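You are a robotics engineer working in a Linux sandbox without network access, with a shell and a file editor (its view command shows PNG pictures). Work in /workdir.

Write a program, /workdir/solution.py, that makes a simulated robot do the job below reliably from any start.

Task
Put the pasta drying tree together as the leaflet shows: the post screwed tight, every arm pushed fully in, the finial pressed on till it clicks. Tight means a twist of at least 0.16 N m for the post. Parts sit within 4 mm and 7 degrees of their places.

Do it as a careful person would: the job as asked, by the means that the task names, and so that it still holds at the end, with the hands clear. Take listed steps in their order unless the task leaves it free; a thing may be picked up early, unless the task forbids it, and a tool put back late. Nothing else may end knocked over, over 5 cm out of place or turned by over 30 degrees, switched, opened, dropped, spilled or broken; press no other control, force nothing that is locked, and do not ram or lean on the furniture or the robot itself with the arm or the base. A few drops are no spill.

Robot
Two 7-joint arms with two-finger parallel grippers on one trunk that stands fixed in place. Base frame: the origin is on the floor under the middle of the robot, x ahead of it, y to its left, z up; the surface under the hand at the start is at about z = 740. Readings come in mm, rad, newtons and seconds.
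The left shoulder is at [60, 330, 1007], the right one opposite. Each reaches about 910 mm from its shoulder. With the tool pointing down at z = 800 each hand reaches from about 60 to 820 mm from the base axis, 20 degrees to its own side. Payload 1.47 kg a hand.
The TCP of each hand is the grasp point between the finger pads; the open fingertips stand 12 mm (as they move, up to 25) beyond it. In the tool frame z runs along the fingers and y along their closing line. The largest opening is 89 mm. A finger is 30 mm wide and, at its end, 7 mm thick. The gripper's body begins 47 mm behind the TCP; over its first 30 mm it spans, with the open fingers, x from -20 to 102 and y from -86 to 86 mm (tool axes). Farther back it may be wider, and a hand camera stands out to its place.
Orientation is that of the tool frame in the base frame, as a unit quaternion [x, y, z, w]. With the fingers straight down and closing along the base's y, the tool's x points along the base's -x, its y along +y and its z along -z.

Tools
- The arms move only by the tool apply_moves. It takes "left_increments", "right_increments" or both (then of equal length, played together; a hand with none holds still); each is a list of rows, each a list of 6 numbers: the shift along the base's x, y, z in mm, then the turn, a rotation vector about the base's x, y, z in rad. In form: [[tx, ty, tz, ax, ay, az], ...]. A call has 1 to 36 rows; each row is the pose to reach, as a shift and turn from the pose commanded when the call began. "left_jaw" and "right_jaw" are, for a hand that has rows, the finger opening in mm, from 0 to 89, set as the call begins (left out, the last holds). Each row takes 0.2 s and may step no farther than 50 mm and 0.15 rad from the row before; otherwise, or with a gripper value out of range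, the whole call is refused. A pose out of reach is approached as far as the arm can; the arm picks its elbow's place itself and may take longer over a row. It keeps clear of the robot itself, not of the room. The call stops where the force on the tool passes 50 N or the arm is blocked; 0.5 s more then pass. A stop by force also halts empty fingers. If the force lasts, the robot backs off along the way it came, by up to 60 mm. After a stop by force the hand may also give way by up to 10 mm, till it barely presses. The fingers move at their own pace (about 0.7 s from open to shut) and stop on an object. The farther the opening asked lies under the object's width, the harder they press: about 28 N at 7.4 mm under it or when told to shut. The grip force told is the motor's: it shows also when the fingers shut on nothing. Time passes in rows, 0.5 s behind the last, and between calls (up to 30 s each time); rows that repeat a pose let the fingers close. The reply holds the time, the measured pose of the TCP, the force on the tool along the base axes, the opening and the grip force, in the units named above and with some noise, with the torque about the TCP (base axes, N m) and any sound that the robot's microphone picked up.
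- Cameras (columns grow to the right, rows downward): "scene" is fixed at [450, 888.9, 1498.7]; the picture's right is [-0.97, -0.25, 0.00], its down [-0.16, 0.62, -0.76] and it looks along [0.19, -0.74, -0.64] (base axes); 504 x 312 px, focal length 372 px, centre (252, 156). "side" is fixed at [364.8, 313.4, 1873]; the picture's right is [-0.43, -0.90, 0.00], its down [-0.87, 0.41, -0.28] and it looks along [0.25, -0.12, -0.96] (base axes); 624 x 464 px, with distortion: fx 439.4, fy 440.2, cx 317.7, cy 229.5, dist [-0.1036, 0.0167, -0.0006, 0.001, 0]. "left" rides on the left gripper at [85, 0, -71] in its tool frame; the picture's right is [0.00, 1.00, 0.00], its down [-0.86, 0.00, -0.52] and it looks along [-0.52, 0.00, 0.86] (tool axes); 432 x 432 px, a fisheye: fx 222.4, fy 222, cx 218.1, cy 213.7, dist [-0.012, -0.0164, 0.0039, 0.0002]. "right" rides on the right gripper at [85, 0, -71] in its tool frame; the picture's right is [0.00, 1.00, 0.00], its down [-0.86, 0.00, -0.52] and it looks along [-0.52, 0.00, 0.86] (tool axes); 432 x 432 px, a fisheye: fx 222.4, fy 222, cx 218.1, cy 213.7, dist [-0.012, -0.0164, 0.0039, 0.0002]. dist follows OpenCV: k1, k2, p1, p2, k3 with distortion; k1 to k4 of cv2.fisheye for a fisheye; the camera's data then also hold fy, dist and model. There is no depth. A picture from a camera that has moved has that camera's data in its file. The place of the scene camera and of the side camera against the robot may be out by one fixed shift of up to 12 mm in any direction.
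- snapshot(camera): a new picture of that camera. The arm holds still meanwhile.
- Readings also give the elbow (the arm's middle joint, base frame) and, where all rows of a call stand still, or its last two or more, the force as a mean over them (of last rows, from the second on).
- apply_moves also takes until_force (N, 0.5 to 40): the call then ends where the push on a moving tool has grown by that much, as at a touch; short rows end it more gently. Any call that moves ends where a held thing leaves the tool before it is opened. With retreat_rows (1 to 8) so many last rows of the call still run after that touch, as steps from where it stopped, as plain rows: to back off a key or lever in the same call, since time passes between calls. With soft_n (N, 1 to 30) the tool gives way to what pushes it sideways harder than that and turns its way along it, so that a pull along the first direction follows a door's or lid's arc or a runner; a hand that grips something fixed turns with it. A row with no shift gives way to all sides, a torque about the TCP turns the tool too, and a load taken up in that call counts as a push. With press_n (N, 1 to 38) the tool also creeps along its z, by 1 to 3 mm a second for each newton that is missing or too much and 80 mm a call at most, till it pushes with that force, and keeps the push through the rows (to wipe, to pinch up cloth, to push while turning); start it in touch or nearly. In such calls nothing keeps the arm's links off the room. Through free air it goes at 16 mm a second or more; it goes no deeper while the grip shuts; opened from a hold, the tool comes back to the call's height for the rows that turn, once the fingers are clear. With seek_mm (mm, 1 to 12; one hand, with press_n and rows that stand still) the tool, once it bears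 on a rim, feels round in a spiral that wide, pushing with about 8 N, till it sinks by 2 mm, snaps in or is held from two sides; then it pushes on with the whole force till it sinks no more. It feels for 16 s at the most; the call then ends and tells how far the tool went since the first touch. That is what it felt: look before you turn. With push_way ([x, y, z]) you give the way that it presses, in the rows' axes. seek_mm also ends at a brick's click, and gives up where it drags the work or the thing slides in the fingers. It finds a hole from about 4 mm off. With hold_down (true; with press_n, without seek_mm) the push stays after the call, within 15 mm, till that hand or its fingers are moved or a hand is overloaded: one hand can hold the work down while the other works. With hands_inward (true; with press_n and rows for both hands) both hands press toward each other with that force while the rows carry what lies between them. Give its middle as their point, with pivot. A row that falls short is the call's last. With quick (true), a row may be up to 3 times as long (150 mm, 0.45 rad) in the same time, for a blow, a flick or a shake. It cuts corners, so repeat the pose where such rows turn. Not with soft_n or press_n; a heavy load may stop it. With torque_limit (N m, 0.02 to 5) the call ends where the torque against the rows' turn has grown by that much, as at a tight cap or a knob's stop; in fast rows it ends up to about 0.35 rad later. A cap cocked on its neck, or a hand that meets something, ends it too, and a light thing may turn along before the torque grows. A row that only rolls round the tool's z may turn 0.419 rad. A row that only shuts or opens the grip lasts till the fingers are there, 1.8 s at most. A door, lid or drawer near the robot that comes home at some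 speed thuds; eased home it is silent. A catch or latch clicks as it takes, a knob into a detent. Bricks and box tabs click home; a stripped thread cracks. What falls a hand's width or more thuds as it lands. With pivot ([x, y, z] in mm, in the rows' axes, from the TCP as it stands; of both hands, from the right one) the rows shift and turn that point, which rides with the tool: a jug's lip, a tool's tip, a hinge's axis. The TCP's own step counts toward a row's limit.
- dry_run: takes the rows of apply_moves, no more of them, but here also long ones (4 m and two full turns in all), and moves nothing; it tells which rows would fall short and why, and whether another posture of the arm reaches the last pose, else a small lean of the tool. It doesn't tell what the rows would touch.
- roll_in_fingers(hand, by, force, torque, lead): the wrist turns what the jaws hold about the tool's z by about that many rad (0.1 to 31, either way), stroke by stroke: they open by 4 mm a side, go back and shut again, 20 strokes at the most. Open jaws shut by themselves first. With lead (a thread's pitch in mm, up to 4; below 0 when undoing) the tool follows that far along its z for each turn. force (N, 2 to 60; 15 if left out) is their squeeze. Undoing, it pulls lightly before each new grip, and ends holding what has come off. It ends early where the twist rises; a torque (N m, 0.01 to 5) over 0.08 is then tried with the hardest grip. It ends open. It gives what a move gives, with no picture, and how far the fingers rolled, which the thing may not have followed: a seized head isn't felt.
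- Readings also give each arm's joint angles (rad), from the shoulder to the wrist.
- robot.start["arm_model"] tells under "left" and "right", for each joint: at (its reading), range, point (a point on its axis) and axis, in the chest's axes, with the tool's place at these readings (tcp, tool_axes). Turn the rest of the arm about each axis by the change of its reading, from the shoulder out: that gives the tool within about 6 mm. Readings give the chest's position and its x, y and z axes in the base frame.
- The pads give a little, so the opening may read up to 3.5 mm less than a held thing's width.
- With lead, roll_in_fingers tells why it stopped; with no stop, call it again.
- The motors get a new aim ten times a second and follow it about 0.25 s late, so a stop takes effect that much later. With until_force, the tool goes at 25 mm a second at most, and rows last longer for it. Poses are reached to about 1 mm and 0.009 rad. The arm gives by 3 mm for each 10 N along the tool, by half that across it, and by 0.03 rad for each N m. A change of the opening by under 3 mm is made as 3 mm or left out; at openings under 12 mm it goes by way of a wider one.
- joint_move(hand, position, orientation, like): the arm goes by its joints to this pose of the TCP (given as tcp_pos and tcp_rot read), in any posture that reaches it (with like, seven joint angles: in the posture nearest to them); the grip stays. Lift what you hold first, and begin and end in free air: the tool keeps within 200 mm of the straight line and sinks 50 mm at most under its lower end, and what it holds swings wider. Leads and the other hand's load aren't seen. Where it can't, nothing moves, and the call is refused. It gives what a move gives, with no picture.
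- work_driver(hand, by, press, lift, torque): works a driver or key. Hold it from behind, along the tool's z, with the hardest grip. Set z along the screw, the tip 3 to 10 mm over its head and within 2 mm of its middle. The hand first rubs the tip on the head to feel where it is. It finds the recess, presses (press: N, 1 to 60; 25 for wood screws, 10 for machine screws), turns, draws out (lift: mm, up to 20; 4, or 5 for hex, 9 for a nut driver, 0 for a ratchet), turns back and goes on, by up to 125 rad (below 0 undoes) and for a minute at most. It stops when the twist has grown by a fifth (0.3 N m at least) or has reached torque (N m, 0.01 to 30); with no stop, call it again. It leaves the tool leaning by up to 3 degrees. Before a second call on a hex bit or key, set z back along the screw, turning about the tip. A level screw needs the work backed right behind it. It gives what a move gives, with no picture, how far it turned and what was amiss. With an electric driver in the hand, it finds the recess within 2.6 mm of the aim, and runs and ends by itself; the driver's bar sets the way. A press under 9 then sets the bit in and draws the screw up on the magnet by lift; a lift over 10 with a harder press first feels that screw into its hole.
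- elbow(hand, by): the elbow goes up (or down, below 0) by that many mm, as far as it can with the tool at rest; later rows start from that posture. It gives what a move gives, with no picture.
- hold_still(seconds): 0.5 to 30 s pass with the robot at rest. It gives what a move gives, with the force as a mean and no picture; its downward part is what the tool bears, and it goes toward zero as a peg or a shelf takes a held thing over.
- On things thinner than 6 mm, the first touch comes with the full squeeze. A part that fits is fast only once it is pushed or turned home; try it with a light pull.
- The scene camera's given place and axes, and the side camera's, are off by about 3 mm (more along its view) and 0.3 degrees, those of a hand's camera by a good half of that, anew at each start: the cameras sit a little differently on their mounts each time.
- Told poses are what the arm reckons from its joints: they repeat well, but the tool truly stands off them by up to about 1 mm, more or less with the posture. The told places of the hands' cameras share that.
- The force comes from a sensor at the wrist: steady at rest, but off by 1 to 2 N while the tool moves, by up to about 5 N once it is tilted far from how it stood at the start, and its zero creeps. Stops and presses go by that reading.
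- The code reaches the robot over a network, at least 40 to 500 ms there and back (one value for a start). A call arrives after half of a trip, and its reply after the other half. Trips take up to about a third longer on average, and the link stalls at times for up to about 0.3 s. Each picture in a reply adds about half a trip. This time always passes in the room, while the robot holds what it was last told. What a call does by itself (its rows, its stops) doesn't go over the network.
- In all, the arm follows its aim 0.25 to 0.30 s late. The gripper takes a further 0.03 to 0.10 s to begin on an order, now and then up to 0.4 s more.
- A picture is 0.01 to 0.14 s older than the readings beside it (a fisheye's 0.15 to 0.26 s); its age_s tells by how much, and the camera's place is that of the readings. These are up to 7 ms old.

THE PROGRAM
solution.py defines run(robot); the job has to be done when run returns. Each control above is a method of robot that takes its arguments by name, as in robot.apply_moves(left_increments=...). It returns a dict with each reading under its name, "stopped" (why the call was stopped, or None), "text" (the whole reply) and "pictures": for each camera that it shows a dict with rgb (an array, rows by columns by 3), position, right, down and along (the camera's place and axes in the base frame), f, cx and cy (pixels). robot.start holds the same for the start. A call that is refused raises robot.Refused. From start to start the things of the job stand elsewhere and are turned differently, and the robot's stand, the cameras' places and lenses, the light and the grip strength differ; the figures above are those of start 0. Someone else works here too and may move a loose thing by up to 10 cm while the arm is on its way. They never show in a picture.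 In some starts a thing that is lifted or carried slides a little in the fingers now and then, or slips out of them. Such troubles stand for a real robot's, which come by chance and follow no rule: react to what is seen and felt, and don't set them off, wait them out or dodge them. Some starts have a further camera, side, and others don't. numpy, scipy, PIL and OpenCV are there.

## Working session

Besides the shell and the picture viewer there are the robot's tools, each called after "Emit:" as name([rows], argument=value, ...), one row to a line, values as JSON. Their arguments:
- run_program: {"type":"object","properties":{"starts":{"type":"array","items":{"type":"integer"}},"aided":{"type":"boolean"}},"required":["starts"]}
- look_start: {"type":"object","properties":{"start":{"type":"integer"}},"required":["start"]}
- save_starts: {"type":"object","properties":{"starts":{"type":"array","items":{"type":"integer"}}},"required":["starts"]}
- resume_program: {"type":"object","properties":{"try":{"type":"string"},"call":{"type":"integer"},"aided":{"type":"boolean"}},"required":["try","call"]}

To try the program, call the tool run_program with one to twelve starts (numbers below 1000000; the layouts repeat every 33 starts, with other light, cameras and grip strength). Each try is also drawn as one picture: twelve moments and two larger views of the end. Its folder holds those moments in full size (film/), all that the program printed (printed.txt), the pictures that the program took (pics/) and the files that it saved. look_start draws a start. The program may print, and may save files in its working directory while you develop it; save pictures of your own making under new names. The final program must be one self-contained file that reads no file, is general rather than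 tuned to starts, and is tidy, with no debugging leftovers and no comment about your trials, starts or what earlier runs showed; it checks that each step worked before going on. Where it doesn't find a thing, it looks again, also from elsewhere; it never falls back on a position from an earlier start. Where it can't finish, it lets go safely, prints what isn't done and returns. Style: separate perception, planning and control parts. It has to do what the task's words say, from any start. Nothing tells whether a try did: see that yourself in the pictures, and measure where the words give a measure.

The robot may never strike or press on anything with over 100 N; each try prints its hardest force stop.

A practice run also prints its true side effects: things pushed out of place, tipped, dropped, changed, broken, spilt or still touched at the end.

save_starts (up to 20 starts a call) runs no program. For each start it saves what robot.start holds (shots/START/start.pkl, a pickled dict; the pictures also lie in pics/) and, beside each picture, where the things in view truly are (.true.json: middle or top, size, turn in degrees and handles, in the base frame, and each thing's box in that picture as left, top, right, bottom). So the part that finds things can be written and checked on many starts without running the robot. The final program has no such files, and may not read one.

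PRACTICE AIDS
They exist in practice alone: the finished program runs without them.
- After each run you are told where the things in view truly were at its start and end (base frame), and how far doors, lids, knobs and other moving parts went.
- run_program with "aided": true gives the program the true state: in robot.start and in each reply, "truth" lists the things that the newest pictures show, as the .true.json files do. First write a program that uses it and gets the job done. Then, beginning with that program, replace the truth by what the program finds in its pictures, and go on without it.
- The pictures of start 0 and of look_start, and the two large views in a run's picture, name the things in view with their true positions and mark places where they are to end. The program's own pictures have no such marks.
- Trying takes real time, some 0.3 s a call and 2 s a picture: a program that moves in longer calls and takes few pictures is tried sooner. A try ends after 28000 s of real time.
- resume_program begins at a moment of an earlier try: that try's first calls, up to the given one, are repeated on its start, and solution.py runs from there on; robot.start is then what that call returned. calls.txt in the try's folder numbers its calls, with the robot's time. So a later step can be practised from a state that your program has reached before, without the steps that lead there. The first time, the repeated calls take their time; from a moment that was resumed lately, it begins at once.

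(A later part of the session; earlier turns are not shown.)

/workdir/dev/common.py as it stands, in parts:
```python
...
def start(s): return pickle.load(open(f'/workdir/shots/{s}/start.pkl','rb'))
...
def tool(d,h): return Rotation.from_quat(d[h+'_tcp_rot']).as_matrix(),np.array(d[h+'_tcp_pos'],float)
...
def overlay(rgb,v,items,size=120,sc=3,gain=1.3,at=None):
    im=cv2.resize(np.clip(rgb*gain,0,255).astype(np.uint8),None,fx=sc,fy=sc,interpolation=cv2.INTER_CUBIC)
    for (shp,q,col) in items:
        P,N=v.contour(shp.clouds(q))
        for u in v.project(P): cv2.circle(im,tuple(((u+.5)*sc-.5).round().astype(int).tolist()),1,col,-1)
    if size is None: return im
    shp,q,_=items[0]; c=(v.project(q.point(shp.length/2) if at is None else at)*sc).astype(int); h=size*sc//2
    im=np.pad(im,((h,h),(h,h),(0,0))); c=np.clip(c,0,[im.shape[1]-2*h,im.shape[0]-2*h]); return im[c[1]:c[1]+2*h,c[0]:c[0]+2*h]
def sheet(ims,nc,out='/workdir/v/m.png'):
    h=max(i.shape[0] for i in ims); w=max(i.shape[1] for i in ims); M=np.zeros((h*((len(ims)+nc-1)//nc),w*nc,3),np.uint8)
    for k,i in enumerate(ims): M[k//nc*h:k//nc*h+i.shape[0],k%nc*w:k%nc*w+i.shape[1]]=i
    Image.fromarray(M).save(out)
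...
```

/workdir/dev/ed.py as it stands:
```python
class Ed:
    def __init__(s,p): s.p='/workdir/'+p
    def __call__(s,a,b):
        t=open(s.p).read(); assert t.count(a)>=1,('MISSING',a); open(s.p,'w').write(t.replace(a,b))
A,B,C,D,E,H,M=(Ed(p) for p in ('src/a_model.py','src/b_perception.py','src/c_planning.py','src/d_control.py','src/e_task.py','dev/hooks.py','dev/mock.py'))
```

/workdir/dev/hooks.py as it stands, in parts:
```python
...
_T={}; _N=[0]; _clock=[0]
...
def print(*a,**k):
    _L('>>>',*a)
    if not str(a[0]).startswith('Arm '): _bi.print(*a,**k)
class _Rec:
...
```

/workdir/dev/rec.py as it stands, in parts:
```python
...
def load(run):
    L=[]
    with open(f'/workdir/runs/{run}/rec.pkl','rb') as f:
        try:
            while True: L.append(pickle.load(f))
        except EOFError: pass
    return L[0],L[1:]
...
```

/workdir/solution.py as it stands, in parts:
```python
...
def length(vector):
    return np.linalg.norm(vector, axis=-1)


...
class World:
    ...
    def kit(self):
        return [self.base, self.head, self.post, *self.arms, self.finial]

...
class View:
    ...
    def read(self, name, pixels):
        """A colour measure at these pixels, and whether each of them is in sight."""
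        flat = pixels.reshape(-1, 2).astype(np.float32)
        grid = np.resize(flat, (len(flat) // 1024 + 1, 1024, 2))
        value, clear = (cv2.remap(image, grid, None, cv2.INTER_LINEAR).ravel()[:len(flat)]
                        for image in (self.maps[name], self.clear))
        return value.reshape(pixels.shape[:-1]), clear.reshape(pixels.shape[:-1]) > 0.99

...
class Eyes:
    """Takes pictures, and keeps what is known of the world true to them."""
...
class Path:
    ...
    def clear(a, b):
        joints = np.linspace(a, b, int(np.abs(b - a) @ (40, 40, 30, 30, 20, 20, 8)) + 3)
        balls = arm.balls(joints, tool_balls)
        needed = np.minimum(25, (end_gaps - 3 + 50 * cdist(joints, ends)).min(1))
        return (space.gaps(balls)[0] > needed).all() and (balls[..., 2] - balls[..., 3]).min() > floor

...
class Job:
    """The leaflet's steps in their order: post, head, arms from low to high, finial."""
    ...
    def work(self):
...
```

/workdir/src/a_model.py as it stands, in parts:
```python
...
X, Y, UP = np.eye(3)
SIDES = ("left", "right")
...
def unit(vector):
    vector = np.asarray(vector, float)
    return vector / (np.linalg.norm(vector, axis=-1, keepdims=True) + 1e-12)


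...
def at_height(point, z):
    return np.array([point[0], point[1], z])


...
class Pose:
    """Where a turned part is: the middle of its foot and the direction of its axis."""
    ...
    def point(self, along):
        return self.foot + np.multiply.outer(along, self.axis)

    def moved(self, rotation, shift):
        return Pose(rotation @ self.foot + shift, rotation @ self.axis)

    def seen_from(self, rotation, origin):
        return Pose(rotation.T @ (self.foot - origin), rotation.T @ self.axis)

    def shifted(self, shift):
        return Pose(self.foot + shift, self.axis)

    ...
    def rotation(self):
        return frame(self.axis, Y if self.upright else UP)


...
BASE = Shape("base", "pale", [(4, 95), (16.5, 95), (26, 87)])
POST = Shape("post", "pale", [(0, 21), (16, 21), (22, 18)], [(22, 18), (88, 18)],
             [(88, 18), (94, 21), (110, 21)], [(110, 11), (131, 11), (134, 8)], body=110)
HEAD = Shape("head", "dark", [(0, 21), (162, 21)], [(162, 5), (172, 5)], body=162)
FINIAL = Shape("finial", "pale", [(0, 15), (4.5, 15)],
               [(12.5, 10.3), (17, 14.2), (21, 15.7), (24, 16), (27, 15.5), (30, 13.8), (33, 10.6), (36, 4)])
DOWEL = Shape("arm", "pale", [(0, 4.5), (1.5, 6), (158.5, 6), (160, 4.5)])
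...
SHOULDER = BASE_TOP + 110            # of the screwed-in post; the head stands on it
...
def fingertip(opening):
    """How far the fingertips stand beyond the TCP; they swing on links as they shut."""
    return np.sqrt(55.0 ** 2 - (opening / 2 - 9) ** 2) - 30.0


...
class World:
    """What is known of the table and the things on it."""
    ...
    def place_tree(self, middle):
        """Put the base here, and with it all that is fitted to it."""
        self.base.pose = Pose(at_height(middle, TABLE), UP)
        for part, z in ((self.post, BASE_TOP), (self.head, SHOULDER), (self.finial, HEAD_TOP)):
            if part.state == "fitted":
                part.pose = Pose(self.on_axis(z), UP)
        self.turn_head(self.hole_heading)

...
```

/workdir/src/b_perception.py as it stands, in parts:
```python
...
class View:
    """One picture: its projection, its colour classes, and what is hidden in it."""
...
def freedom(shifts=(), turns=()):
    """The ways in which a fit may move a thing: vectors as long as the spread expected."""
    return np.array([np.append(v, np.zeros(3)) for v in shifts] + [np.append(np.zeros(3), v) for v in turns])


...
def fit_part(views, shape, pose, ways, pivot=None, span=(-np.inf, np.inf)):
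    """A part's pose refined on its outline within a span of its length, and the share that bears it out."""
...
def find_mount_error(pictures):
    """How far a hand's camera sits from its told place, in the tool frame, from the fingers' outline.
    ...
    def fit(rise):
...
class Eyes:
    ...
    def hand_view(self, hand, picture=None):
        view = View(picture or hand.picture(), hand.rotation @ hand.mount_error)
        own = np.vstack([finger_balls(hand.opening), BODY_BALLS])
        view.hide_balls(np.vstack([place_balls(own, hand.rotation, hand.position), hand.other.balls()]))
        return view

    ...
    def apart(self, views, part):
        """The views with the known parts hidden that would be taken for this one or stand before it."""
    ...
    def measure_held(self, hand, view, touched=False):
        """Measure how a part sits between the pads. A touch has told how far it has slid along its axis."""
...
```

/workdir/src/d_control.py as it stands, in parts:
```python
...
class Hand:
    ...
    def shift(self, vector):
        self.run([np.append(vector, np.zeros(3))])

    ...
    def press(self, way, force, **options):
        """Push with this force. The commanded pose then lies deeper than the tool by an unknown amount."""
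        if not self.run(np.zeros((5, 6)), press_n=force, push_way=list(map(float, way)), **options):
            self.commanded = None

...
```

View /workdir/v/m2.png

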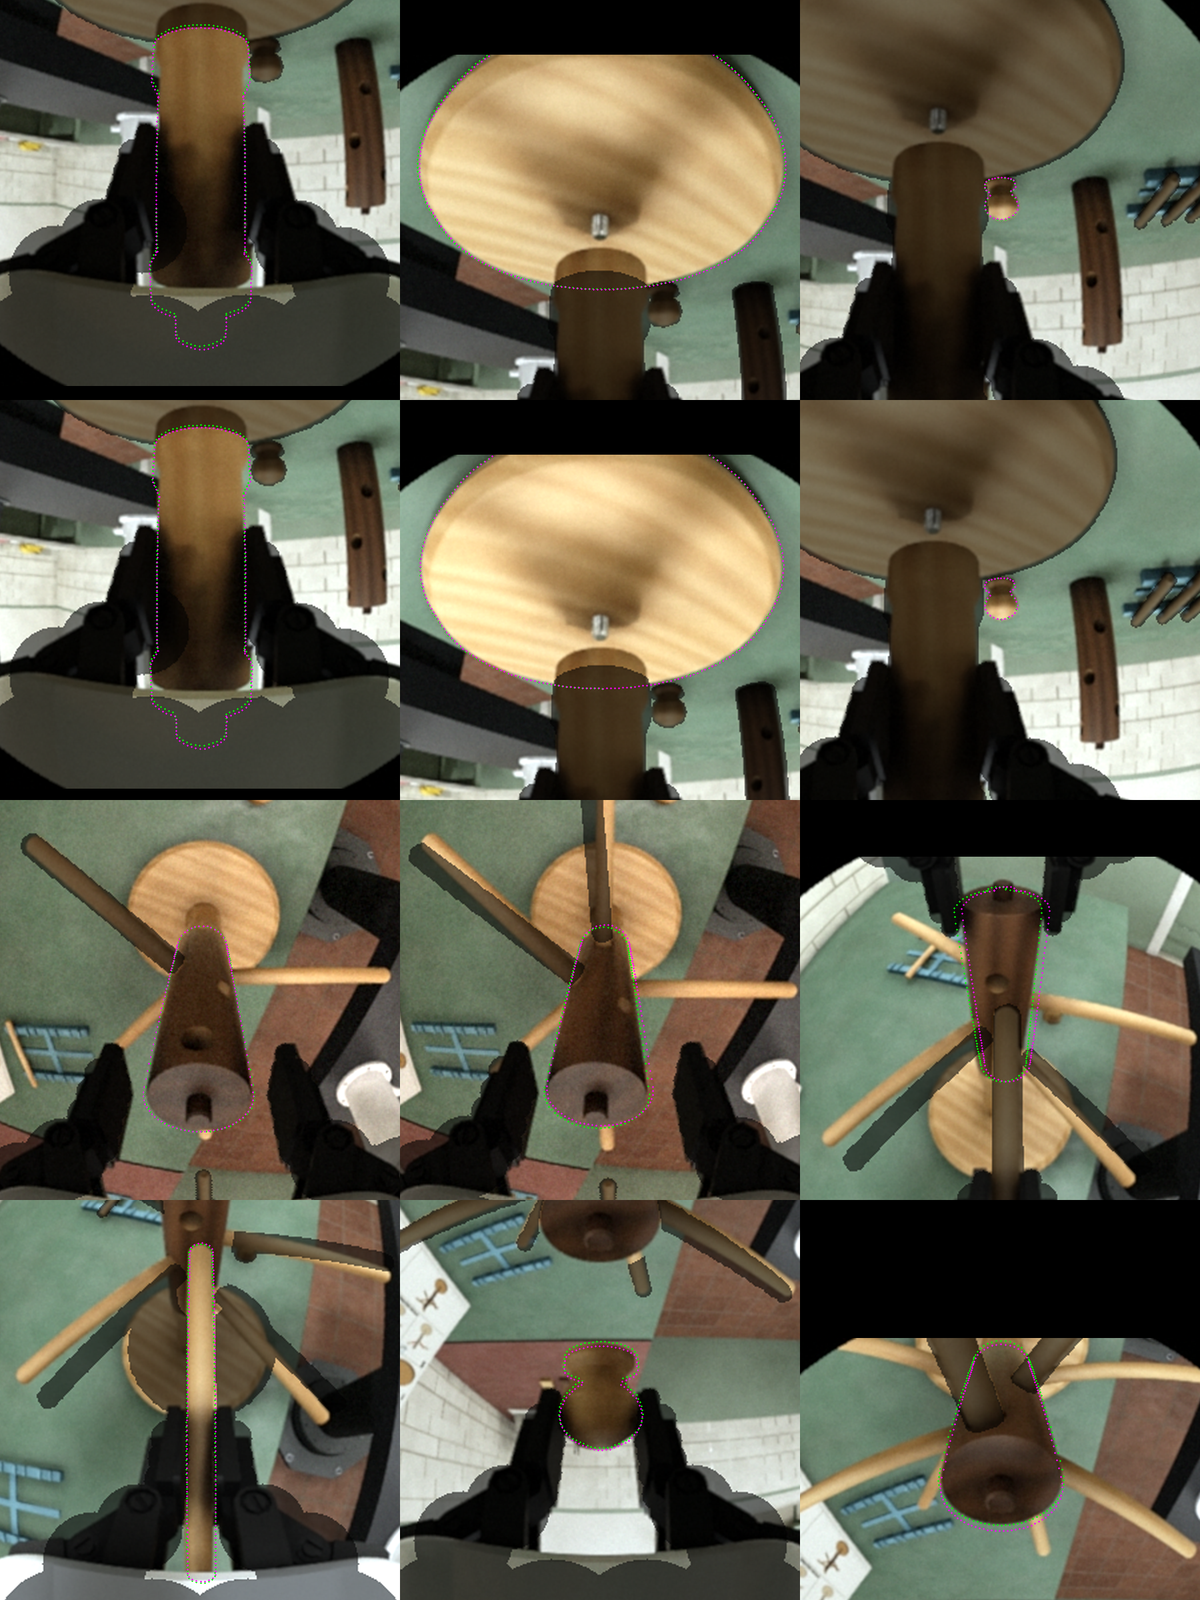

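```bash
cd /workdir/dev; cat grab.py; cat t_hole.py | head -30; ls -la ../exp/*.pkl; df -h /workdir | tail -1; du -sh ../runs
```

```text
# python3 grab.py RUN... : replays and stores the inputs of hole fits and near finds
import sys,types,pickle,numpy as np
for run in sys.argv[1:]:
    src=open(f'/workdir/runs/{run}/solution.py').read().split('exec(compile(open("/workdir/dev/hooks.py")')[0]
    M=types.ModuleType('M'); sys.modules['M']=M; exec(compile(src,'sol','exec'),M.__dict__); exec(compile(open('/workdir/dev/hooks.py').read(),'hooks','exec'),M.__dict__)
    M._T['logfile']='/tmp/replay.log'; out=[]
    def vd(v): return dict(pic={k:x for k,x in M._T['pic'].items()},position=v.position,clear=v.clear.astype(np.uint8))
    f=M.fit_hole
    def g(v,p,k,h):
        r=f(v,p,k,h); out.append(dict(kind='hole',n=M._N[0],view=vd(v),pose=(p.foot,p.axis),hole=k,heading=h,result=r,truth=M._T.get('all'))); return r
    M.fit_hole=g
    fr=M.Eyes.find_near
    def g2(s,view,part,radius):
        p=part.pose; v=s.apart([view],part)[0]; r=fr(s,view,part,radius)
        out.append(dict(kind='near',n=M._N[0],view=vd(v),shape=part.shape.name,pose=(p.foot,p.axis),result=r,after=(part.pose.foot,part.pose.axis),truth=M._T.get('all'))); return r
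    M.Eyes.find_near=g2
    try: job=M.Job(M._Rec(None,run,None)); job.work()
    except SystemExit as e: print(e)
    pickle.dump(out,open(f'/workdir/exp/grab_{run}.pkl','wb')); print(run,len(out),M._N[0])
from holes import *
def fit2(view, pose, hole, heading, least=0.08, starts=(0,4,-3)):
    around = np.linspace(0, 2 * np.pi, 48, endpoint=False)
    upper, pivot, fits = np.sin(around) > 0.1, pose.point(HOLE_HEIGHTS[hole]), []
    for rise in starts:
        mouth, _ = head_surface(pose, heading + np.arcsin(HOLE_RADIUS * np.cos(around) / HEAD.radius),
                            HOLE_HEIGHTS[hole] + rise + HOLE_RADIUS * np.sin(around))
        def contour(view, rotation, shift):
            loop = mouth @ rotation.T + shift
            return loop[upper], view.normals(loop)[1][upper]
        rotation, shift, share = align([view], contour, pivot, freedom([2 * UP], [0.15 * pose.axis]), "shade", least, swell=0.3)
        fits.append((heading + turn_vector(rotation) @ pose.axis, rise+(rotation @ pivot + shift - pivot)[2], share))
    return max(fits,key=lambda f:f[2])
D=list(data('hole')); V=[view(d) for d in D]
for least in(0.08,0.06,0.04):
    R=[fit2(v,Pose(*d['pose']),d['hole'],d['heading'],least) for d,v in zip(D,V)]
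    E=[]
    for d,r in zip(D,R):
        yaw=[t['yaw'] for t in d['truth'] if 'head' in t['name']][0]
        E.append(np.degrees(wrap(r[0]-np.radians(yaw+180+135*d['hole']))))
    E=np.array(E); sh=np.array([r[2] for r in R])
    # false alarms: same test where there is no hole
    F=[fit2(v,Pose(*d['pose']),d['hole'],d['heading']+s,least)[2] for d,v in zip(D,V) for s in(0.7,-0.7)]
    print(least,'share',np.sort(sh)[:8],'err',E.mean().round(2),E.std().round(2),np.abs(E).max().round(1),'rise',np.percentile([r[1] for r in R],[0,10,50,90,100]),'false>0.5',np.mean(np.array(F)>0.5))
    if least==0.06:
        o=np.argsort(sh); o2=np.argsort([-r[1] for r in R])
        for d,r in zip(D,R): d['result']=r
        sheet([draw(D[i],V[i],*R[i][:2]) for i in list(o[:5])+list(o2[:10])],5)
-rw-r--r-- 1 agent agent 29972197 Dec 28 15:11 ../exp/grab_020_start0.pkl
-rw-r--r-- 1 agent agent 38213404 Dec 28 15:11 ../exp/grab_020_start15.pkl
-rw-r--r-- 1 agent agent 30720167 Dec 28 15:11 ../exp/grab_020_start16.pkl
-rw-r--r-- 1 agent agent 25474173 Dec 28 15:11 ../exp/grab_020_start19.pkl
-rw-r--r-- 1 agent agent 38404946 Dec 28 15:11 ../exp/grab_020_start3.pkl
-rw-r--r-- 1 agent agent 27722606 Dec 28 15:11 ../exp/grab_020_start7.pkl
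/dev/vda        252G  3.1G   79G   4% /
1.3G	../runs
```

```bash
cd /workdir/dev; cat > grab2.py <<'E'
# python3 grab2.py RUN... : replays and stores the state before each measure_head / measure_held
import sys,types,pickle,numpy as np
for run in sys.argv[1:]:
    src=open(f'/workdir/runs/{run}/solution.py').read().split('exec(compile(open("/workdir/dev/hooks.py")')[0]
    M=types.ModuleType('M'); sys.modules['M']=M; exec(compile(src,'sol','exec'),M.__dict__); exec(compile(open('/workdir/dev/hooks.py').read(),'hooks','exec'),M.__dict__)
    M._T['logfile']='/tmp/replay_%s.log'%run; out=[]; M.print=lambda *a,**k:None
    P=lambda p:None if p is None else (p.foot.copy(),p.axis.copy())
    def state(s,v,kind,**k):
        h=min(s.hands,key=lambda h:M.length(h.position-v.position))
        return dict(kind=kind,run=run,n=M._N[0],pic=dict(M._T['pic']),position=v.position,clear=v.clear.astype(np.uint8),side=h.side,R=h.rotation,p=h.position,opening=h.opening,
            in_hand=P(h.in_hand) if h.part else None,held=s.world.kit.index(h.part) if h.part else None,kit=[(q.state,P(q.pose),q.hole) for q in s.world.kit],heading=s.world.hole_heading,truth=M._T.get('all'),
            caller=sys._getframe(2).f_code.co_name,**k)
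    f=M.Eyes.measure_head
    def g(s,view,ways,above=-1.0):
        d=state(s,view,'head',ways=np.array(ways),above=above); out.append(d); f(s,view,ways,above); d['after']=P(s.world.head.pose)
    M.Eyes.measure_head=g
    f2=M.Eyes.measure_held
    def g2(s,hand,view,touched=False):
        d=state(s,view,'held',touched=touched); out.append(d); f2(s,hand,view,touched); d['after']=P(hand.held_pose)
    M.Eyes.measure_held=g2
    try: job=M.Job(M._Rec(None,run,None)); job.work()
    except SystemExit as e: print(e)
    pickle.dump(out,open(f'/workdir/exp/g2_{run}.pkl','wb')); print(run,len(out),M._N[0],flush=True)
E
export OMP_NUM_THREADS=1; (python3 grab2.py 020_start{0,15,16,19,3,7} 023_start12 > /tmp/g1.txt 2>&1 & python3 grab2.py 023_start{1,10,11,29,4,6,8} > /tmp/g2.txt 2>&1; wait); cat /tmp/g1.txt /tmp/g2.txt
```

```text
020_start0 33 442
020_start15 43 526
020_start16 42 438
020_start19 35 394
020_start3 47 528
020_start7 39 427
023_start12 31 377
023_start1 38 455
023_start10 31 378
023_start11 32 426
023_start29 27 397
023_start4 32 384
023_start6 32 423
023_start8 52 711
```

```bash
cd /workdir/dev; cat > g2.py <<'E'
from common import *
def data(kind):
    for f in sorted(glob.glob('/workdir/exp/g2_*.pkl')):
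        for d in pickle.load(open(f,'rb')):
            if d['kind']==kind: yield d
class FH:
    part=None
def setup(d):
    w=World()
    for q,(st,p,h) in zip(w.kit,d['kit']): q.state,q.pose,q.hole=st,p and Pose(*p),h
    w.hole_heading=d['heading']; v=View(d['pic']); v.position=d['position']; v.clear=d['clear'].astype(np.float32)
    h=FH(); h.rotation,h.position,h.opening=d['R'],d['p'],d['opening']
    if d['held'] is not None: h.part=w.kit[d['held']]; h.in_hand=Pose(*d['in_hand'])
    FH.held_pose=property(lambda s:s.in_hand.moved(s.rotation,s.position))
    return Eyes(None,[h],w),w,v,h
TN={BASE:'round tree base',POST:'post',HEAD:'drilled head',FINIAL:'ball finial',DOWEL:'dowel arm'}
def true(d,shape,near=None):
    C=[np.array(t['centre'],float) for t in d['truth'] if t['name']==TN[shape]]
    return None if not C else C[0] if near is None else min(C,key=lambda c:length(c-near))
E
cat > t_head.py <<'E'
from g2 import *
from collections import defaultdict
R=defaultdict(list)
for d in data('head'):
    e=Pose(*d['after']).point(86)-true(d,HEAD); x=unit(d['R'][:,0]*(1,1,0)); y=np.cross(UP,x)
    R[d['caller'],d['run'],d['side']].append((e@x,e@y))
for k in sorted(R):
    if k[0] in('turn_head','find_peg'): a=np.array(R[k]); print(k,len(a),'x',a[:,0].round(1),'y mean %.1f sd %.1f'%(a[:,1].mean(),a[:,1].std()))
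E
python3 t_head.py
```

```text
('find_peg', '020_start0', 'right') 1 x [0.3] y mean 0.6 sd 0.0
('find_peg', '020_start15', 'right') 1 x [1.] y mean -0.4 sd 0.0
('find_peg', '020_start16', 'left') 1 x [0.2] y mean -0.5 sd 0.0
('find_peg', '020_start19', 'left') 1 x [-0.3] y mean -0.3 sd 0.0
('find_peg', '020_start3', 'right') 1 x [-0.4] y mean -1.0 sd 0.0
('find_peg', '020_start7', 'left') 1 x [1.4] y mean -0.5 sd 0.0
('find_peg', '023_start1', 'right') 1 x [0.4] y mean 0.4 sd 0.0
('find_peg', '023_start10', 'right') 1 x [0.] y mean 0.3 sd 0.0
('find_peg', '023_start11', 'left') 1 x [0.9] y mean -0.9 sd 0.0
('find_peg', '023_start12', 'right') 1 x [0.1] y mean -0.7 sd 0.0
('find_peg', '023_start4', 'right') 1 x [0.9] y mean -0.1 sd 0.0
('find_peg', '023_start6', 'right') 1 x [0.2] y mean 0.8 sd 0.0
('find_peg', '023_start8', 'left') 1 x [0.3] y mean 0.5 sd 0.0
('turn_head', '020_start0', 'left') 4 x [2.4 2.4 2.6 2.1] y mean 0.3 sd 0.2
('turn_head', '020_start0', 'right') 4 x [1.7 1.8 1.6 1.3] y mean 0.6 sd 0.4
('turn_head', '020_start15', 'left') 4 x [ 1.2  0.9 -0.3  0.1] y mean -0.5 sd 0.5
('turn_head', '020_start15', 'right') 6 x [1.9 1.7 0.8 1.3 1.6 1.4] y mean -0.2 sd 0.4
('turn_head', '020_start16', 'left') 4 x [2.  1.7 1.8 1.4] y mean 0.5 sd 0.1
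('turn_head', '020_start16', 'right') 5 x [0.2 0.2 1.1 1.3 0.7] y mean 0.8 sd 0.2
('turn_head', '020_start19', 'left') 4 x [1.3 2.  1.9 1.8] y mean -0.4 sd 0.2
('turn_head', '020_start19', 'right') 5 x [-0.3  0.5  0.6  0.6  0.3] y mean -0.1 sd 0.1
('turn_head', '020_start3', 'left') 5 x [1.8 2.  2.2 1.5 0.8] y mean -1.2 sd 0.1
('turn_head', '020_start3', 'right') 6 x [-0.5 -0.1 -0.3 -0.3  0.1 -0.8] y mean -0.4 sd 0.1
('turn_head', '020_start7', 'left') 4 x [0.6 0.7 0.6 0.9] y mean 0.3 sd 0.5
('turn_head', '020_start7', 'right') 6 x [0.6 1.4 1.2 1.1 1.2 0.6] y mean 0.7 sd 0.4
('turn_head', '023_start1', 'left') 4 x [1.3 1.2 1.3 1.6] y mean -0.5 sd 0.4
('turn_head', '023_start1', 'right') 4 x [1.9 1.9 2.3 2.2] y mean 0.2 sd 0.3
('turn_head', '023_start10', 'left') 4 x [0.9 0.4 0.2 0.4] y mean -0.8 sd 0.1
('turn_head', '023_start10', 'right') 4 x [1.5 1.2 1.8 1.6] y mean -0.3 sd 0.2
('turn_head', '023_start11', 'left') 5 x [2.  2.7 2.7 2.4 2. ] y mean -0.5 sd 0.1
('turn_head', '023_start11', 'right') 4 x [1.7 1.2 1.7 1.8] y mean -0.1 sd 0.4
('turn_head', '023_start12', 'left') 4 x [-0.  -0.3 -0.2 -0.4] y mean 0.2 sd 0.1
('turn_head', '023_start12', 'right') 4 x [1.2 0.9 0.5 0.4] y mean 0.3 sd 0.3
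('turn_head', '023_start29', 'left') 4 x [0.8 0.4 1.4 1.6] y mean -1.3 sd 0.2
('turn_head', '023_start29', 'right') 4 x [0.9 1.3 0.8 1. ] y mean 0.3 sd 0.2
('turn_head', '023_start4', 'left') 4 x [2.1 2.5 1.5 1.7] y mean 0.7 sd 0.3
('turn_head', '023_start4', 'right') 4 x [2.  1.8 1.8 1.4] y mean 0.4 sd 0.0
('turn_head', '023_start6', 'left') 4 x [0.9 1.7 1.9 1.6] y mean 0.9 sd 0.4
('turn_head', '023_start6', 'right') 4 x [0.9 0.1 0.7 0.8] y mean 0.2 sd 0.2
('turn_head', '023_start8', 'left') 4 x [1.4 2.  1.8 2.2] y mean -0.8 sd 0.1
('turn_head', '023_start8', 'right') 5 x [2.2 2.3 2.9 2.7 1.9] y mean -0.6 sd 0.4
```

```bash
cd /workdir/dev; cat > t_head2.py <<'E'
from g2 import *
D=[d for d in data('head') if d['caller']=='turn_head']; seen=set(); ims=[]
for d in D:
    if d['run'] in seen or d['n']<250: continue
    seen.add(d['run']); ey,w,v,h=setup(d); a=Pose(*d['after']); t=Pose(at_height(true(d,HEAD),SHOULDER),UP)
    ims.append(overlay(d['pic']['rgb'],v,[(HEAD,a,(0,255,0)),(HEAD,t,(255,0,255))],100,3,gain=1.6,at=a.point(160)))
sheet(ims[:12],4)
E
python3 t_head2.py
```

```text
(no output)
```

View /workdir/v/m.png

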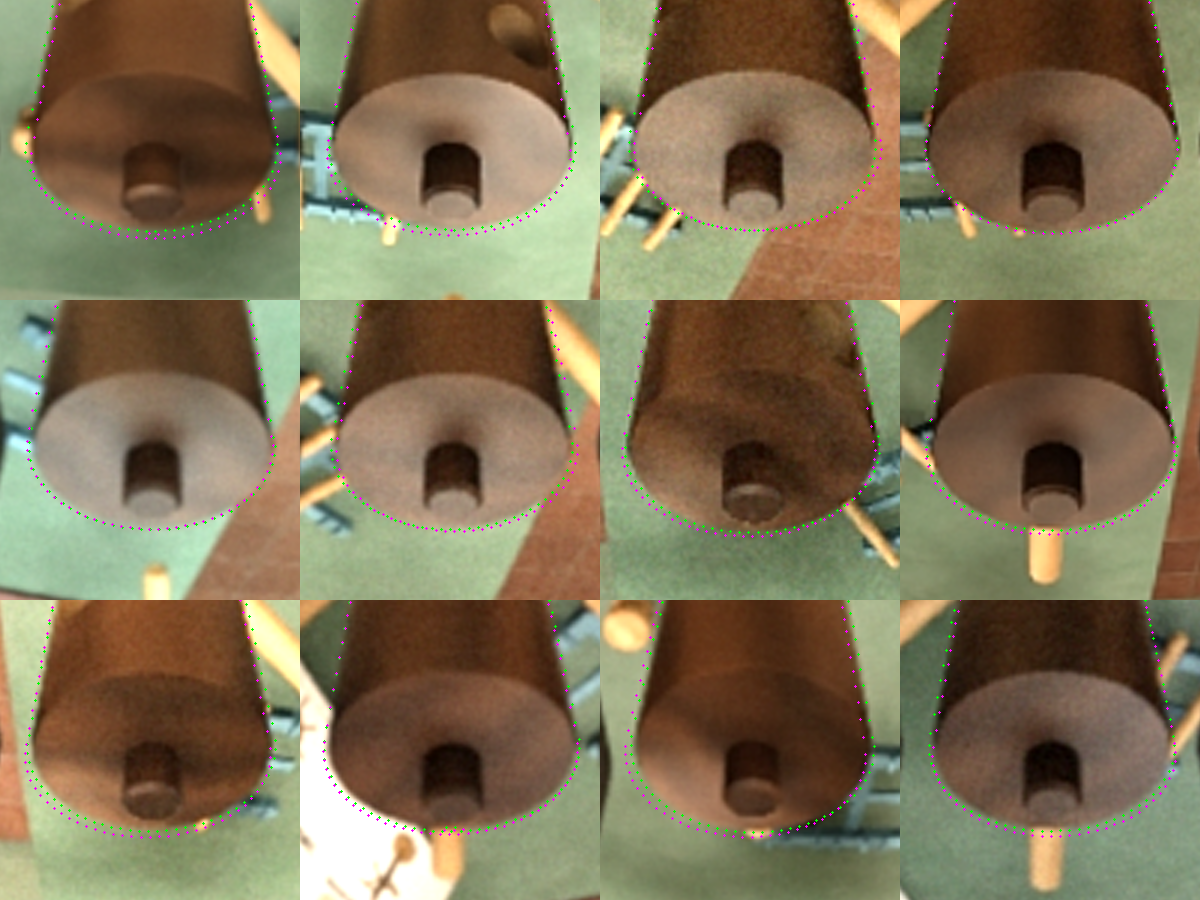

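```bash
cd /workdir; grep -h "mount" runs/02[03]_*/log.txt | sed 's/.*mount \[//; s/\]//' | python3 -c "
import sys,numpy as np
a=np.array([[float(x) for x in l.split()] for l in sys.stdin]); print(len(a),a.mean(0).round(2),a.std(0).round(2))"; cat dev/t_mount.py; cd dev; cat > t_head3.py <<'E'
from g2 import *
from collections import defaultdict
R=defaultdict(list)
for d in data('held'):
    ey,w,v,h=setup(d); sh=h.part.shape; a=Pose(*d['after']); c=a.point(sh.length/2); t=true(d,sh,c)
    if t is None: continue
    R[sh.name].append((c-t)@d['R'])
    if length(c-t)>3.5: print(d['run'],d['n'],sh.name,'err tool',((c-t)@d['R']).round(1),'world',(c-t).round(1),'axis',a.axis.round(2))
for k,a in R.items(): a=np.array(a); print(k,len(a),'median',np.median(a,0),'mad',1.48*np.median(abs(a-np.median(a,0)),0))
E
python3 t_head3.py
```

```text
from common import *
E=[]
for s in range(33):
    d=start(s)
    for h in SIDES:
        R,p=tool(d,h); e,sh=find_mount_error([(d['pictures'][h],R,p,d[h+'_gripper_width'])]); E.append([*e,sh])
E=np.array(E); print(E.T); print(E.mean(0),E.std(0))
ims=[]
for s,h in((0,'left'),(27,'right'),(30,'left')):
    d=start(s); R,p=tool(d,h); e,sh=find_mount_error([(d['pictures'][h],R,p,88.7)]); v=View(d['pictures'][h],R@e)
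    im=cv2.resize(np.clip(d['pictures'][h]['rgb']*1.8,0,255).astype(np.uint8),None,fx=4,fy=4,interpolation=cv2.INTER_CUBIC)
    tip=fingertip(88.7); c=np.array(list(itertools.product((-15,15),(44.35,51.35),(tip-30,tip))))
    P,N=v.contour([c@R.T+p,(c*(1,-1,1))@R.T+p])
    for u in v.project(P): cv2.circle(im,tuple(((u+.5)*4-.5).round().astype(int).tolist()),1,(255,0,0),-1)
    ims.append(im[230*4:320*4,70*4:370*4])
Image.fromarray(np.vstack(ims)).save('v/m.png')
020_start16 357 arm err tool [-2.3  0.2 -5.1] world [-1.5  5.   1.9] axis [-0.25  0.97  0.05]
020_start16 378 arm err tool [-2.7  0.1 -7.7] world [-2.1  7.2  3.1] axis [-0.27  0.96  0.  ]
023_start8 70 post err tool [-7.1 -0.1 -8.6] world [ 0.5  0.9 11.1] axis [0. 0. 1.]
023_start8 93 post err tool [-6.7 -0.2 -7.2] world [-0.   0.4  9.8] axis [0. 0. 1.]
023_start8 122 post err tool [-6.2  0.6 -5.7] world [ 0.3 -0.7  8.4] axis [-0.   -0.01  1.  ]
023_start8 145 post err tool [-4.8  0.2 -4.6] world [ 0.1 -0.2  6.6] axis [-0.01 -0.01  1.  ]
023_start8 168 post err tool [-3.6  0.2 -3.3] world [ 0.1 -0.2  4.9] axis [-0.01 -0.02  1.  ]
post 22 median [-0.21  0.18  0.59] mad [1.34 0.53 1.09]
head 14 median [ 0.15 -0.37  1.17] mad [0.63 0.69 0.71]
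arm 134 median [-0.32 -0.12 -0.5 ] mad [0.63 0.49 0.83]
finial 13 median [0.41 0.09 0.06] mad [0.78 0.46 0.51]Traceback (most recent call last):
  File "<string>", line 3, in <module>
    a=np.array([[float(x) for x in l.split()] for l in sys.stdin]); print(len(a),a.mean(0).round(2),a.std(0).round(2))
                 ~~~~~^^^
ValueError: could not convert string to float: '[97'
```

```bash
cd /workdir; grep -h "   mount " runs/02[03]_*/log.txt | sed 's/.*mount \[//; s/\]//' | python3 -c "
import sys,numpy as np
a=np.array([[float(x) for x in l.split()] for l in sys.stdin]); print(len(a),a.mean(0).round(2),a.std(0).round(2))"; grep -n "" runs/020_start16/log.txt | grep -E "\[(35[0-9]|36[0-6]|37[6-9]|38[0-2]) " | cut -c1-150 | grep -v snap | head -50
```

```text
32 [-0.07 -0.09  0.54  0.77] [1.41 1.27 2.01 0.13]
490:[350 603]   R 1 [ 471.8   99.7 1049.8] F [-1.7 -0.4  3.1] Tz -0.01 w 42.0  
491:[351 605]   L 7 [ 422.3  272.7 1040.7] F [0.5 1.5 0.1] Tz -0.12 w 11.7  
492:[352 607]   L 4 [ 431.5  240.8 1040.9] F [0.5 1.6 0.2] Tz -0.11 w 11.7  
494:[353 607]     fit head share 0.92 moved [-0.8 -0.2  0. ] turn 0.0 at [471.2 100.7 876. ] ERR [-0.8  0.7 -1. ]
495:[353 607]     fit arm share 0.92 moved [-1.1  2.6 -0.2] turn 0.2 at [ 461.6  134.8 1023.5] ERR [-0.4  1.8  0.6]
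496:[353 607]     hole 7 turn -1.4 rise 2.4 share 1.00
497:[354 608]   L 2 [ 434.8  242.  1040.8] F [0.7 1.6 0.3] Tz -0.13 w 11.7  
498:[355 612]   L 29 [ 438.8  225.9 1041. ] F [0.9 1.8 0.1] Tz -0.15 w 11.7 until_=5 STOP stopped in row 13 (left hand): the force on the tool changed
499:[355 612]     short 28.2 arm
500:[356 613]   L 2 [ 435.6  237.5 1040.8] F [0.6 1.6 0.2] Tz -0.12 w 11.7  
502:[357 613]     fit head share 0.72 moved [0.4 0.1 0. ] turn 0.0 at [471.7 100.8 876. ] ERR [-0.3  1.8 -1. ]
503:[357 613]     fit arm share 0.80 moved [-0.1  1.1 -5.6] turn 2.9 at [ 462.8  133.8 1017.6] ERR [-1.5  5.   1.9]
504:[357 613]     hole 7 turn -0.2 rise 0.3 share 0.00
505:[357 613] >>> Setback: the next hole is not where it should be.
506:[357 613] == take_stock
507:[358 614]   L 2 [ 435.7  237.4 1040.9] F [0.6 1.9 0.2] Tz -0.13 w 11.7  
508:[359 617]   L 9 [ 385.2  398.2 1040.1] F [0.8 1.6 0.2] Tz -0.15 w 11.7  
509:[360 618]   R 1 [ 472.5   98.5 1049.9] F [0.4 0.1 0.1] Tz 0.0 w 60.3  
510:[361 619]   R 3 [ 471.9   96.9 1094.3] F [ 0.3 -0.1 -0.3] Tz 0.0 w 60.3  
511:[362 622]   R J [ 353.4 -290.4 1144.6] F [ 0.4 -0.3 -0.2] Tz 0.02 w 60.3   Jerr 0.01
514:[364 622]     armpattern 239 was 240 [0.2 0.3 0.2 0.2 0.3 0.2 0.3]
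515:[364 622] == fit_arm
516:[365 624]   L J [ 388.4  393.4 1041.3] F [0.4 1.7 0.4] Tz -0.12 w 11.7   Jerr 0.06
517:[366 628]   R J [ 471.2  100.9 1082. ] F [ 0.3 -0.1  0.1] Tz 0.0 w 60.3   Jerr 0.01
530:[376 640]   L 7 [ 424.7  268.9 1040.6] F [0.7 1.8 0. ] Tz -0.14 w 11.7  
531:[377 642]   L 4 [ 434.3  237.5 1041.6] F [0.8 1.9 0.1] Tz -0.16 w 11.7  
533:[378 642]     fit head share 0.66 moved [-0.4 -0.1  0. ] turn 0.0 at [471.3 101.4 876. ] ERR [-0.7 -0.6  0. ]
534:[378 642]     fit arm share 0.77 moved [-0.9  3.  -0.2] turn 0.1 at [ 462.2  136.1 1023.9] ERR [-2.1  7.2  3.1]
535:[378 642]     hole 7 turn 0.7 rise -0.1 share 1.00
536:[379 643]   L 2 [ 431.5  237.1 1041.3] F [0.8 1.9 0.3] Tz -0.17 w 11.7  
537:[380 644]   L 29 [ 434.2  230.  1041.3] F [ 0.1  2.9 -0.2] Tz -0.16 w 11.7 until_=5 STOP stopped in row 4 (left hand): the force on the tool chang
538:[380 644]     short 37.7 arm
539:[381 646]   L 2 [ 430.2  240.8 1040.2] F [0.7 1.8 0.2] Tz -0.16 w 11.7  
541:[382 646]     fit head share 0.70 moved [0.1 0.  0. ] turn 0.0 at [471.5 101.4 876. ] ERR [-0.5  0.4  0. ]
542:[382 646]     fit arm share 1.00 moved [-0.6  1.4 -8.3] turn 4.1 at [ 461.6  133.9 1015.1] ERR [-1.   1.4  0.5]
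543:[382 646]     hole 7 turn -0.9 rise 0.4 share 1.00
```

```bash
cd /workdir; grep -h "    hole " runs/023_*/log.txt | awk '{for(i=1;i<=NF;i++){if($i=="rise")r=$(i+1); if($i=="share")s=$(i+1); if($i=="turn")t=$(i+1)}; if(s>0.6)print r,t}' | python3 -c "
import sys,numpy as np
a=np.array([[float(x) for x in l.split()] for l in sys.stdin]); print(len(a),'rise,turn',a.mean(0).round(2),a.std(0).round(2))"
cd dev; cat > t_mount2.py <<'E'
from common import *
E=[]
for s in range(33):
    d=start(s)
    for h in SIDES:
        R,p=tool(d,h); e,sh=find_mount_error([(d['pictures'][h],R,p,d[h+'_gripper_width'])]); E.append([*e,sh])
E=np.array(E); print(E.mean(0),E.std(0))
E
python3 t_mount2.py; cd ..; for r in runs/023_*; do echo $r $(grep -h "short .* \(post\|head\|finial\)" $r/log.txt | awk '{print substr($NF,1,1) $(NF-1)}' | head -14 | tr '\n' ' '); echo "   " $(grep -h "short .* arm" $r/log.txt | awk '{print $(NF-1)}' | tr '\n' ' '); done
```

```text
71 rise,turn [ 0.53 -0.25] [2.04 2.  ]
[ 0.28 -0.12  0.49  0.94] [1.52 1.25 1.76 0.03]
runs/023_start1 p8.1 p5.8 p7.9 p1.1 h-0.5 f1.7
    30.7 0.7 1.7 33.7 0.1 2.4 2.1 1.7 33.4 0.4 1.6
runs/023_start10 p0.3 h-0.6 f1.6
    0.1 0.5 0.1 0.5 1.8 -0.5 -1.0 -2.9
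runs/023_start11 p-0.3 h-0.9 f1.4
    -1.0 2.4 2.6 1.7 3.2 3.9 3.4 2.0
runs/023_start12 p0.0 h-0.8 f8.2 f8.5 f1.6
    -0.1 0.3 0.9 0.4 1.8 0.0 -0.5 -1.5
runs/023_start29 p-0.4 h-1.4
    0.5 1.5 2.2 2.0 1.1 -1.5 -2.6
runs/023_start4 p5.0 p0.2 h-1.4 f1.4
    2.5 3.4 3.4 3.0 1.9 0.4 -0.5 -1.4
runs/023_start6 p-0.2 h-1.1 f2.3
    1.1 0.6 0.2 -0.9 0.7 1.9 1.0 1.6
runs/023_start8 p10.9 p10.8 p10.9 p10.8 p10.8 p11.1 p10.9 p10.9 p10.9 p10.8 p10.7 p10.7 p10.9 p10.9
    1.4 34.8 1.2 33.8 0.5 33.1 0.5 26.6 -1.0 23.5 1.4 1.4 1.3
```

```bash
cd /workdir/dev; python3 - <<'E'
from ed import *
B("tip, inner = fingertip(opening), opening / 2 + 0.35","tip, inner = fingertip(opening) - 0.5, opening / 2 + 0.35       # the edges are rounded")
B('''        pose, share = fit_part(self.apart([view], part), part.shape, hand.held_pose, ways, hand.position,
                               (-1, 30 if part.shape is DOWEL else np.inf))
        if share > 0.5:
            hand.in_hand = pose.seen_from(hand.rotation, hand.position)
''','''        before, fits = hand.in_hand, []
        for slide in (0,) if part.shape is DOWEL else (0, 7, 14):
            hand.in_hand = before.shifted(-slide * before.axis)
            pose, share = fit_part(self.apart([view], part), part.shape, hand.held_pose, ways, hand.position,
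                                   (-1, 30 if part.shape is DOWEL else np.inf))
            fits.append((share - 0.1 * (slide > 0), pose))
        share, pose = max(fits, key=lambda fit: fit[0])
        hand.in_hand = pose.seen_from(hand.rotation, hand.position) if share > 0.5 else before
''')
E('''        """Lower the held part over a pin, at spots ever farther from the measured one; tells whether it went on."""
        for index in range(count):
''','''        """Lower the held part over a pin, at spots ever farther from the measured one; tells whether it went on.

        A touch above the pin's top means that the part has slid down in the fingers; the search then starts over.
        """
        index = 0
        for _ in range(count):
''')
E('''                self.world.place_tree(spot)
                return True
        hand.shift(8 * UP)
        return False
''','''                self.world.place_tree(spot)
                return True
            index += 1
            if short > depth + 1.5:
                hand.in_hand, index = hand.in_hand.shifted((depth - short) * hand.in_hand.axis), 0
            hand.shift(11 * UP)
        return False
''')
E('''            hand.press(-UP, 12)
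        if hand.held_pose''','''            hand.press(-UP, 12)
            self.eyes.measure_held(hand, self.eyes.hand_view(hand))
        if hand.held_pose''')
E
cat > t_held.py <<'E'
from g2 import *
from collections import defaultdict
R=defaultdict(list)
for d in data('held'):
    ey,w,v,h=setup(d); sh=h.part.shape
    if sh is DOWEL: continue
    t=true(d,sh); i0=h.in_hand; v.position=v.position-0.5*d['R'][:,2]
    if t is None: continue
    e0=(h.held_pose.point(sh.length/2)-t)[2]; row=[]
    for s,c in((0,0),(6,0),(11,0),(17,0),(0,8),(0,-8)):
        if sh is FINIAL and s>8: continue
        h.in_hand=i0.shifted((s-(e0 if abs(e0)>4 else 0))*i0.axis+c*np.cross(i0.axis,Y))
        ey.measure_held(h,v); e=h.held_pose.point(sh.length/2)-t; R[sh.name,s,c].append((e[2],length(e[:2])))
for k,a in R.items(): a=np.array(a); print(k,'z',a[:,0].round(0).astype(int),'\n      xy',a[:,1].round(0).astype(int))
E
python3 t_held.py
```

```text
('post', 0, 0) z [ 0  0  0  0 -1 -1 -1  1  1  0  0  0  0  0  0 -1 -1 -1 -1 -2 -2 -1] 
      xy [0 1 2 1 1 1 1 2 2 1 1 1 2 1 1 0 1 0 1 0 0 0]
('post', 6, 0) z [ 1  0  0  0 -1  0 -1  1  2  1  0  1  0  1  1  0 -1 -1  1 -2  0 -1] 
      xy [1 1 2 2 1 0 1 2 2 2 1 1 2 1 1 0 1 0 1 0 1 0]
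('post', 11, 0) z [ 0  0  0  0  0 -1 -1  1  1  1  1  1  0  0  0 -1  0  0  0 -2 -1 -1] 
      xy [1 1 2 3 1 1 1 2 1 1 1 1 2 1 1 0 0 0 1 1 0 1]
('post', 17, 0) z [ 0  0  0  0 -1  0 -1  1  2  1  1  0  0  0  0 -1 -1  0  0 -1 -1 -1] 
      xy [0 1 2 3 1 0 1 2 2 2 1 1 2 1 1 0 0 0 1 0 0 0]
('post', 0, 8) z [ 0  1  1 -1  1  1  0  1  1  1  0  0  2  0  0 -1 -3 -3 -2 -3 -3  0] 
      xy [ 4  4  3  1  4  5  5  2  1  3  2  4 11  5  3  5  5  5  4  4  4  3]
('post', 0, -8) z [ 0  0  0  0 -1 -1 -2  0  2 -1  0 -1  0 -1  0 -2  1  1  1  0  0 -1] 
      xy [4 3 6 4 8 5 4 5 3 5 1 5 4 5 5 5 4 5 5 5 5 3]
('head', 0, 0) z [-1 -1  0  0  0 -1  0 -1 -1 -1 -1 -2 -1 -1] 
      xy [2 1 0 1 1 1 1 1 1 1 0 0 0 0]
('head', 6, 0) z [-2  2  2  2  1  2 -1  1  2  0  0  1  0  0] 
      xy [1 2 1 1 1 1 1 2 3 1 1 1 2 2]
('head', 11, 0) z [-3  1  1 -1 -1 -2 -1  1 -2  0  0 -3 -1 -1] 
      xy [1 1 1 1 2 1 1 2 1 0 1 0 0 1]
('head', 17, 0) z [ 2  1  1  1  0  1  1  0  0  0  0  0  0 -1] 
      xy [2 1 1 1 1 1 2 2 2 0 1 1 1 1]
('head', 0, 8) z [-3  1  3  0  2  0  3  0  2  1  1 -1  1  1] 
      xy [1 1 2 9 2 1 3 2 3 2 3 3 3 3]
('head', 0, -8) z [-3 -2 -2 -3 -3 -2  3 -3 -3 -3 -3 -3 -3 -4] 
      xy [1 0 3 3 4 1 4 1 1 3 2 0 2 2]
('finial', 0, 0) z [1 0 1 0 0 0 0 0 0 0 0 0 0] 
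      xy [0 1 1 1 2 1 1 0 1 1 0 1 1]
('finial', 6, 0) z [ 3  4  4  6 -1  6  2  4  1  0  3  0  6] 
      xy [2 2 1 0 2 1 2 0 3 1 2 1 1]
('finial', 0, 8) z [3 0 3 1 3 0 2 0 2 1 2 1 0] 
      xy [3 8 1 0 2 8 3 0 4 3 2 2 8]
('finial', 0, -8) z [-2  0 -2 -1 -3 -4 -2  0 -2 -1 -2  0  0] 
      xy [ 2  8  3  1  5  2  2  0  3 10  1  8  8]
```

```bash
cd /workdir/dev; python3 - <<'E'
from ed import *
B('''        """Measure how a part sits between the pads. A touch has told how far it has slid along its axis."""
        part, (x, y, z), axis = hand.part, hand.rotation.T, hand.held_pose.axis
''','''        """Measure how a part sits between the pads. A touch has told how far it has slid along its axis."""
        part, (x, y, z), axis = hand.part, hand.rotation.T, hand.held_pose.axis
        if part.shape is not DOWEL:
            self.measure_slide(hand, view)
''')
B('''        before, fits = hand.in_hand, []
        for slide in (0,) if part.shape is DOWEL else (0, 7, 14):
            hand.in_hand = before.shifted(-slide * before.axis)
            pose, share = fit_part(self.apart([view], part), part.shape, hand.held_pose, ways, hand.position,
                                   (-1, 30 if part.shape is DOWEL else np.inf))
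            fits.append((share - 0.1 * (slide > 0), pose))
        share, pose = max(fits, key=lambda fit: fit[0])
        hand.in_hand = pose.seen_from(hand.rotation, hand.position) if share > 0.5 else before
''','''        pose, share = fit_part(self.apart([view], part), part.shape, hand.held_pose, ways, hand.position,
                               (-1, 30 if part.shape is DOWEL else np.inf))
        if share > 0.5:
            hand.in_hand = pose.seen_from(hand.rotation, hand.position)
''')
B('''    def measure_held(self''','''    def measure_slide(self, hand, view):
        """See whether a part that is held upright has slid down between the pads by more than a little."""
        before, start, fits = hand.in_hand, hand.held_pose, []
        for guess in (0, 6, 12, 18):
            hand.in_hand = before.shifted(-guess * before.axis)
            pose, share = fit_part(self.apart([view], hand.part), hand.part.shape, hand.held_pose,
                                   freedom([4 * start.axis, 0.5 * hand.rotation[:, 1]]))
            fits.append((share - 0.005 * guess, (start.foot - pose.foot) @ start.axis))
        share, slide = max(fits)
        hand.in_hand = before.shifted(-slide * before.axis) if share > 0.45 and slide > 3.5 else before

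    def measure_held(self''')
E
python3 t_held.py
```

```text
('post', 0, 0) z [ 0  0  0  0 -1 -1 -1  1  1  0  0  0  0  0  0 -1 -1 -1 -1 -2 -2 -1] 
      xy [0 1 2 1 1 1 1 2 2 1 1 1 2 1 1 0 1 0 1 0 0 0]
('post', 6, 0) z [ 0  0  0  0 -1 -1 -1  1  1  1  0  0  0  0  0 -1 -1 -1 -1 -2 -2 -1] 
      xy [0 1 2 1 1 1 1 2 1 1 1 1 2 1 1 0 0 0 0 1 1 0]
('post', 11, 0) z [ 0  0  0  0 -1 -1 -1  1  1  1  0  0  0  0  0 -1 -1 -1 -1 -2 -2 -1] 
      xy [0 1 2 1 1 1 1 2 1 1 1 1 2 1 1 0 0 0 0 1 1 0]
('post', 17, 0) z [ 0  0  0  0 -1 -1 -1  1  1  1  0  0  0  0  0 -1 -1 -1 -1 -2 -2 -1] 
      xy [0 1 2 1 1 1 1 2 1 1 1 1 2 1 1 0 0 0 0 1 1 0]
('post', 0, 8) z [ 0  1  1 -1 -6  1  0  1  1  1  0  0  2  0  0 -1 -3 -3 -2 -3 -3  0] 
      xy [ 4  4  3  1  8  5  5  2  1  3  2  4 11  5  3  5  5  5  4  4  4  3]
('post', 0, -8) z [ 0  0  0  0 -1 -1 -2  0  2 -1  0 -1  0 -1  0 -2  1  1  1  0  0 -1] 
      xy [4 3 6 4 8 5 4 5 3 5 1 5 4 5 5 5 4 5 5 5 5 3]
('head', 0, 0) z [-1 -1  0  0  0 -1  0 -1 -1 -1 -1 -2 -1 -1] 
      xy [2 1 0 1 1 1 1 1 1 1 0 0 0 0]
('head', 6, 0) z [ 1  0  0  0  0  0  0 -1 -1 -1 -1 -2 -1 -1] 
      xy [2 1 0 1 1 1 1 1 1 0 0 0 0 0]
('head', 11, 0) z [ 0  0  0  0  0  0  0 -1 -1 -1 -1 -2 -1 -1] 
      xy [2 1 0 1 1 1 1 1 1 1 0 0 0 0]
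('head', 17, 0) z [ 0  0  0  0  0  0 10 -1 -1 -1 -1 -2 -1 -1] 
      xy [2 1 0 1 1 1 2 1 1 1 0 0 0 0]
('head', 0, 8) z [ 2  1  3  0  2  0  3  0  2  1  1 -1  1  1] 
      xy [2 1 2 9 2 1 3 2 3 2 3 3 3 3]
('head', 0, -8) z [ -3 -13  -3  -4  -4  -2   3  -3  -8  -4  -4 -15  -4  -5] 
      xy [1 4 4 4 5 1 4 1 4 4 4 4 4 4]
('finial', 0, 0) z [ 1  0  1 -3  0  0  0  0  0  0  0  0  0] 
      xy [0 1 1 1 2 1 1 0 1 1 0 1 1]
('finial', 6, 0) z [ 1  1  1  6 -1 -1  0  4  0  0  0  1  6] 
      xy [0 1 1 0 2 1 1 0 1 1 0 1 1]
('finial', 0, 8) z [3 0 3 1 3 0 2 0 2 1 2 1 0] 
      xy [3 8 1 0 2 8 3 0 4 3 2 2 8]
('finial', 0, -8) z [ -2   0  -8  -1  -8 -12  -5   0  -4  -5  -9   0   0] 
      xy [ 2  8  7  1 10  7  6  0  5  9  5  8  8]
```

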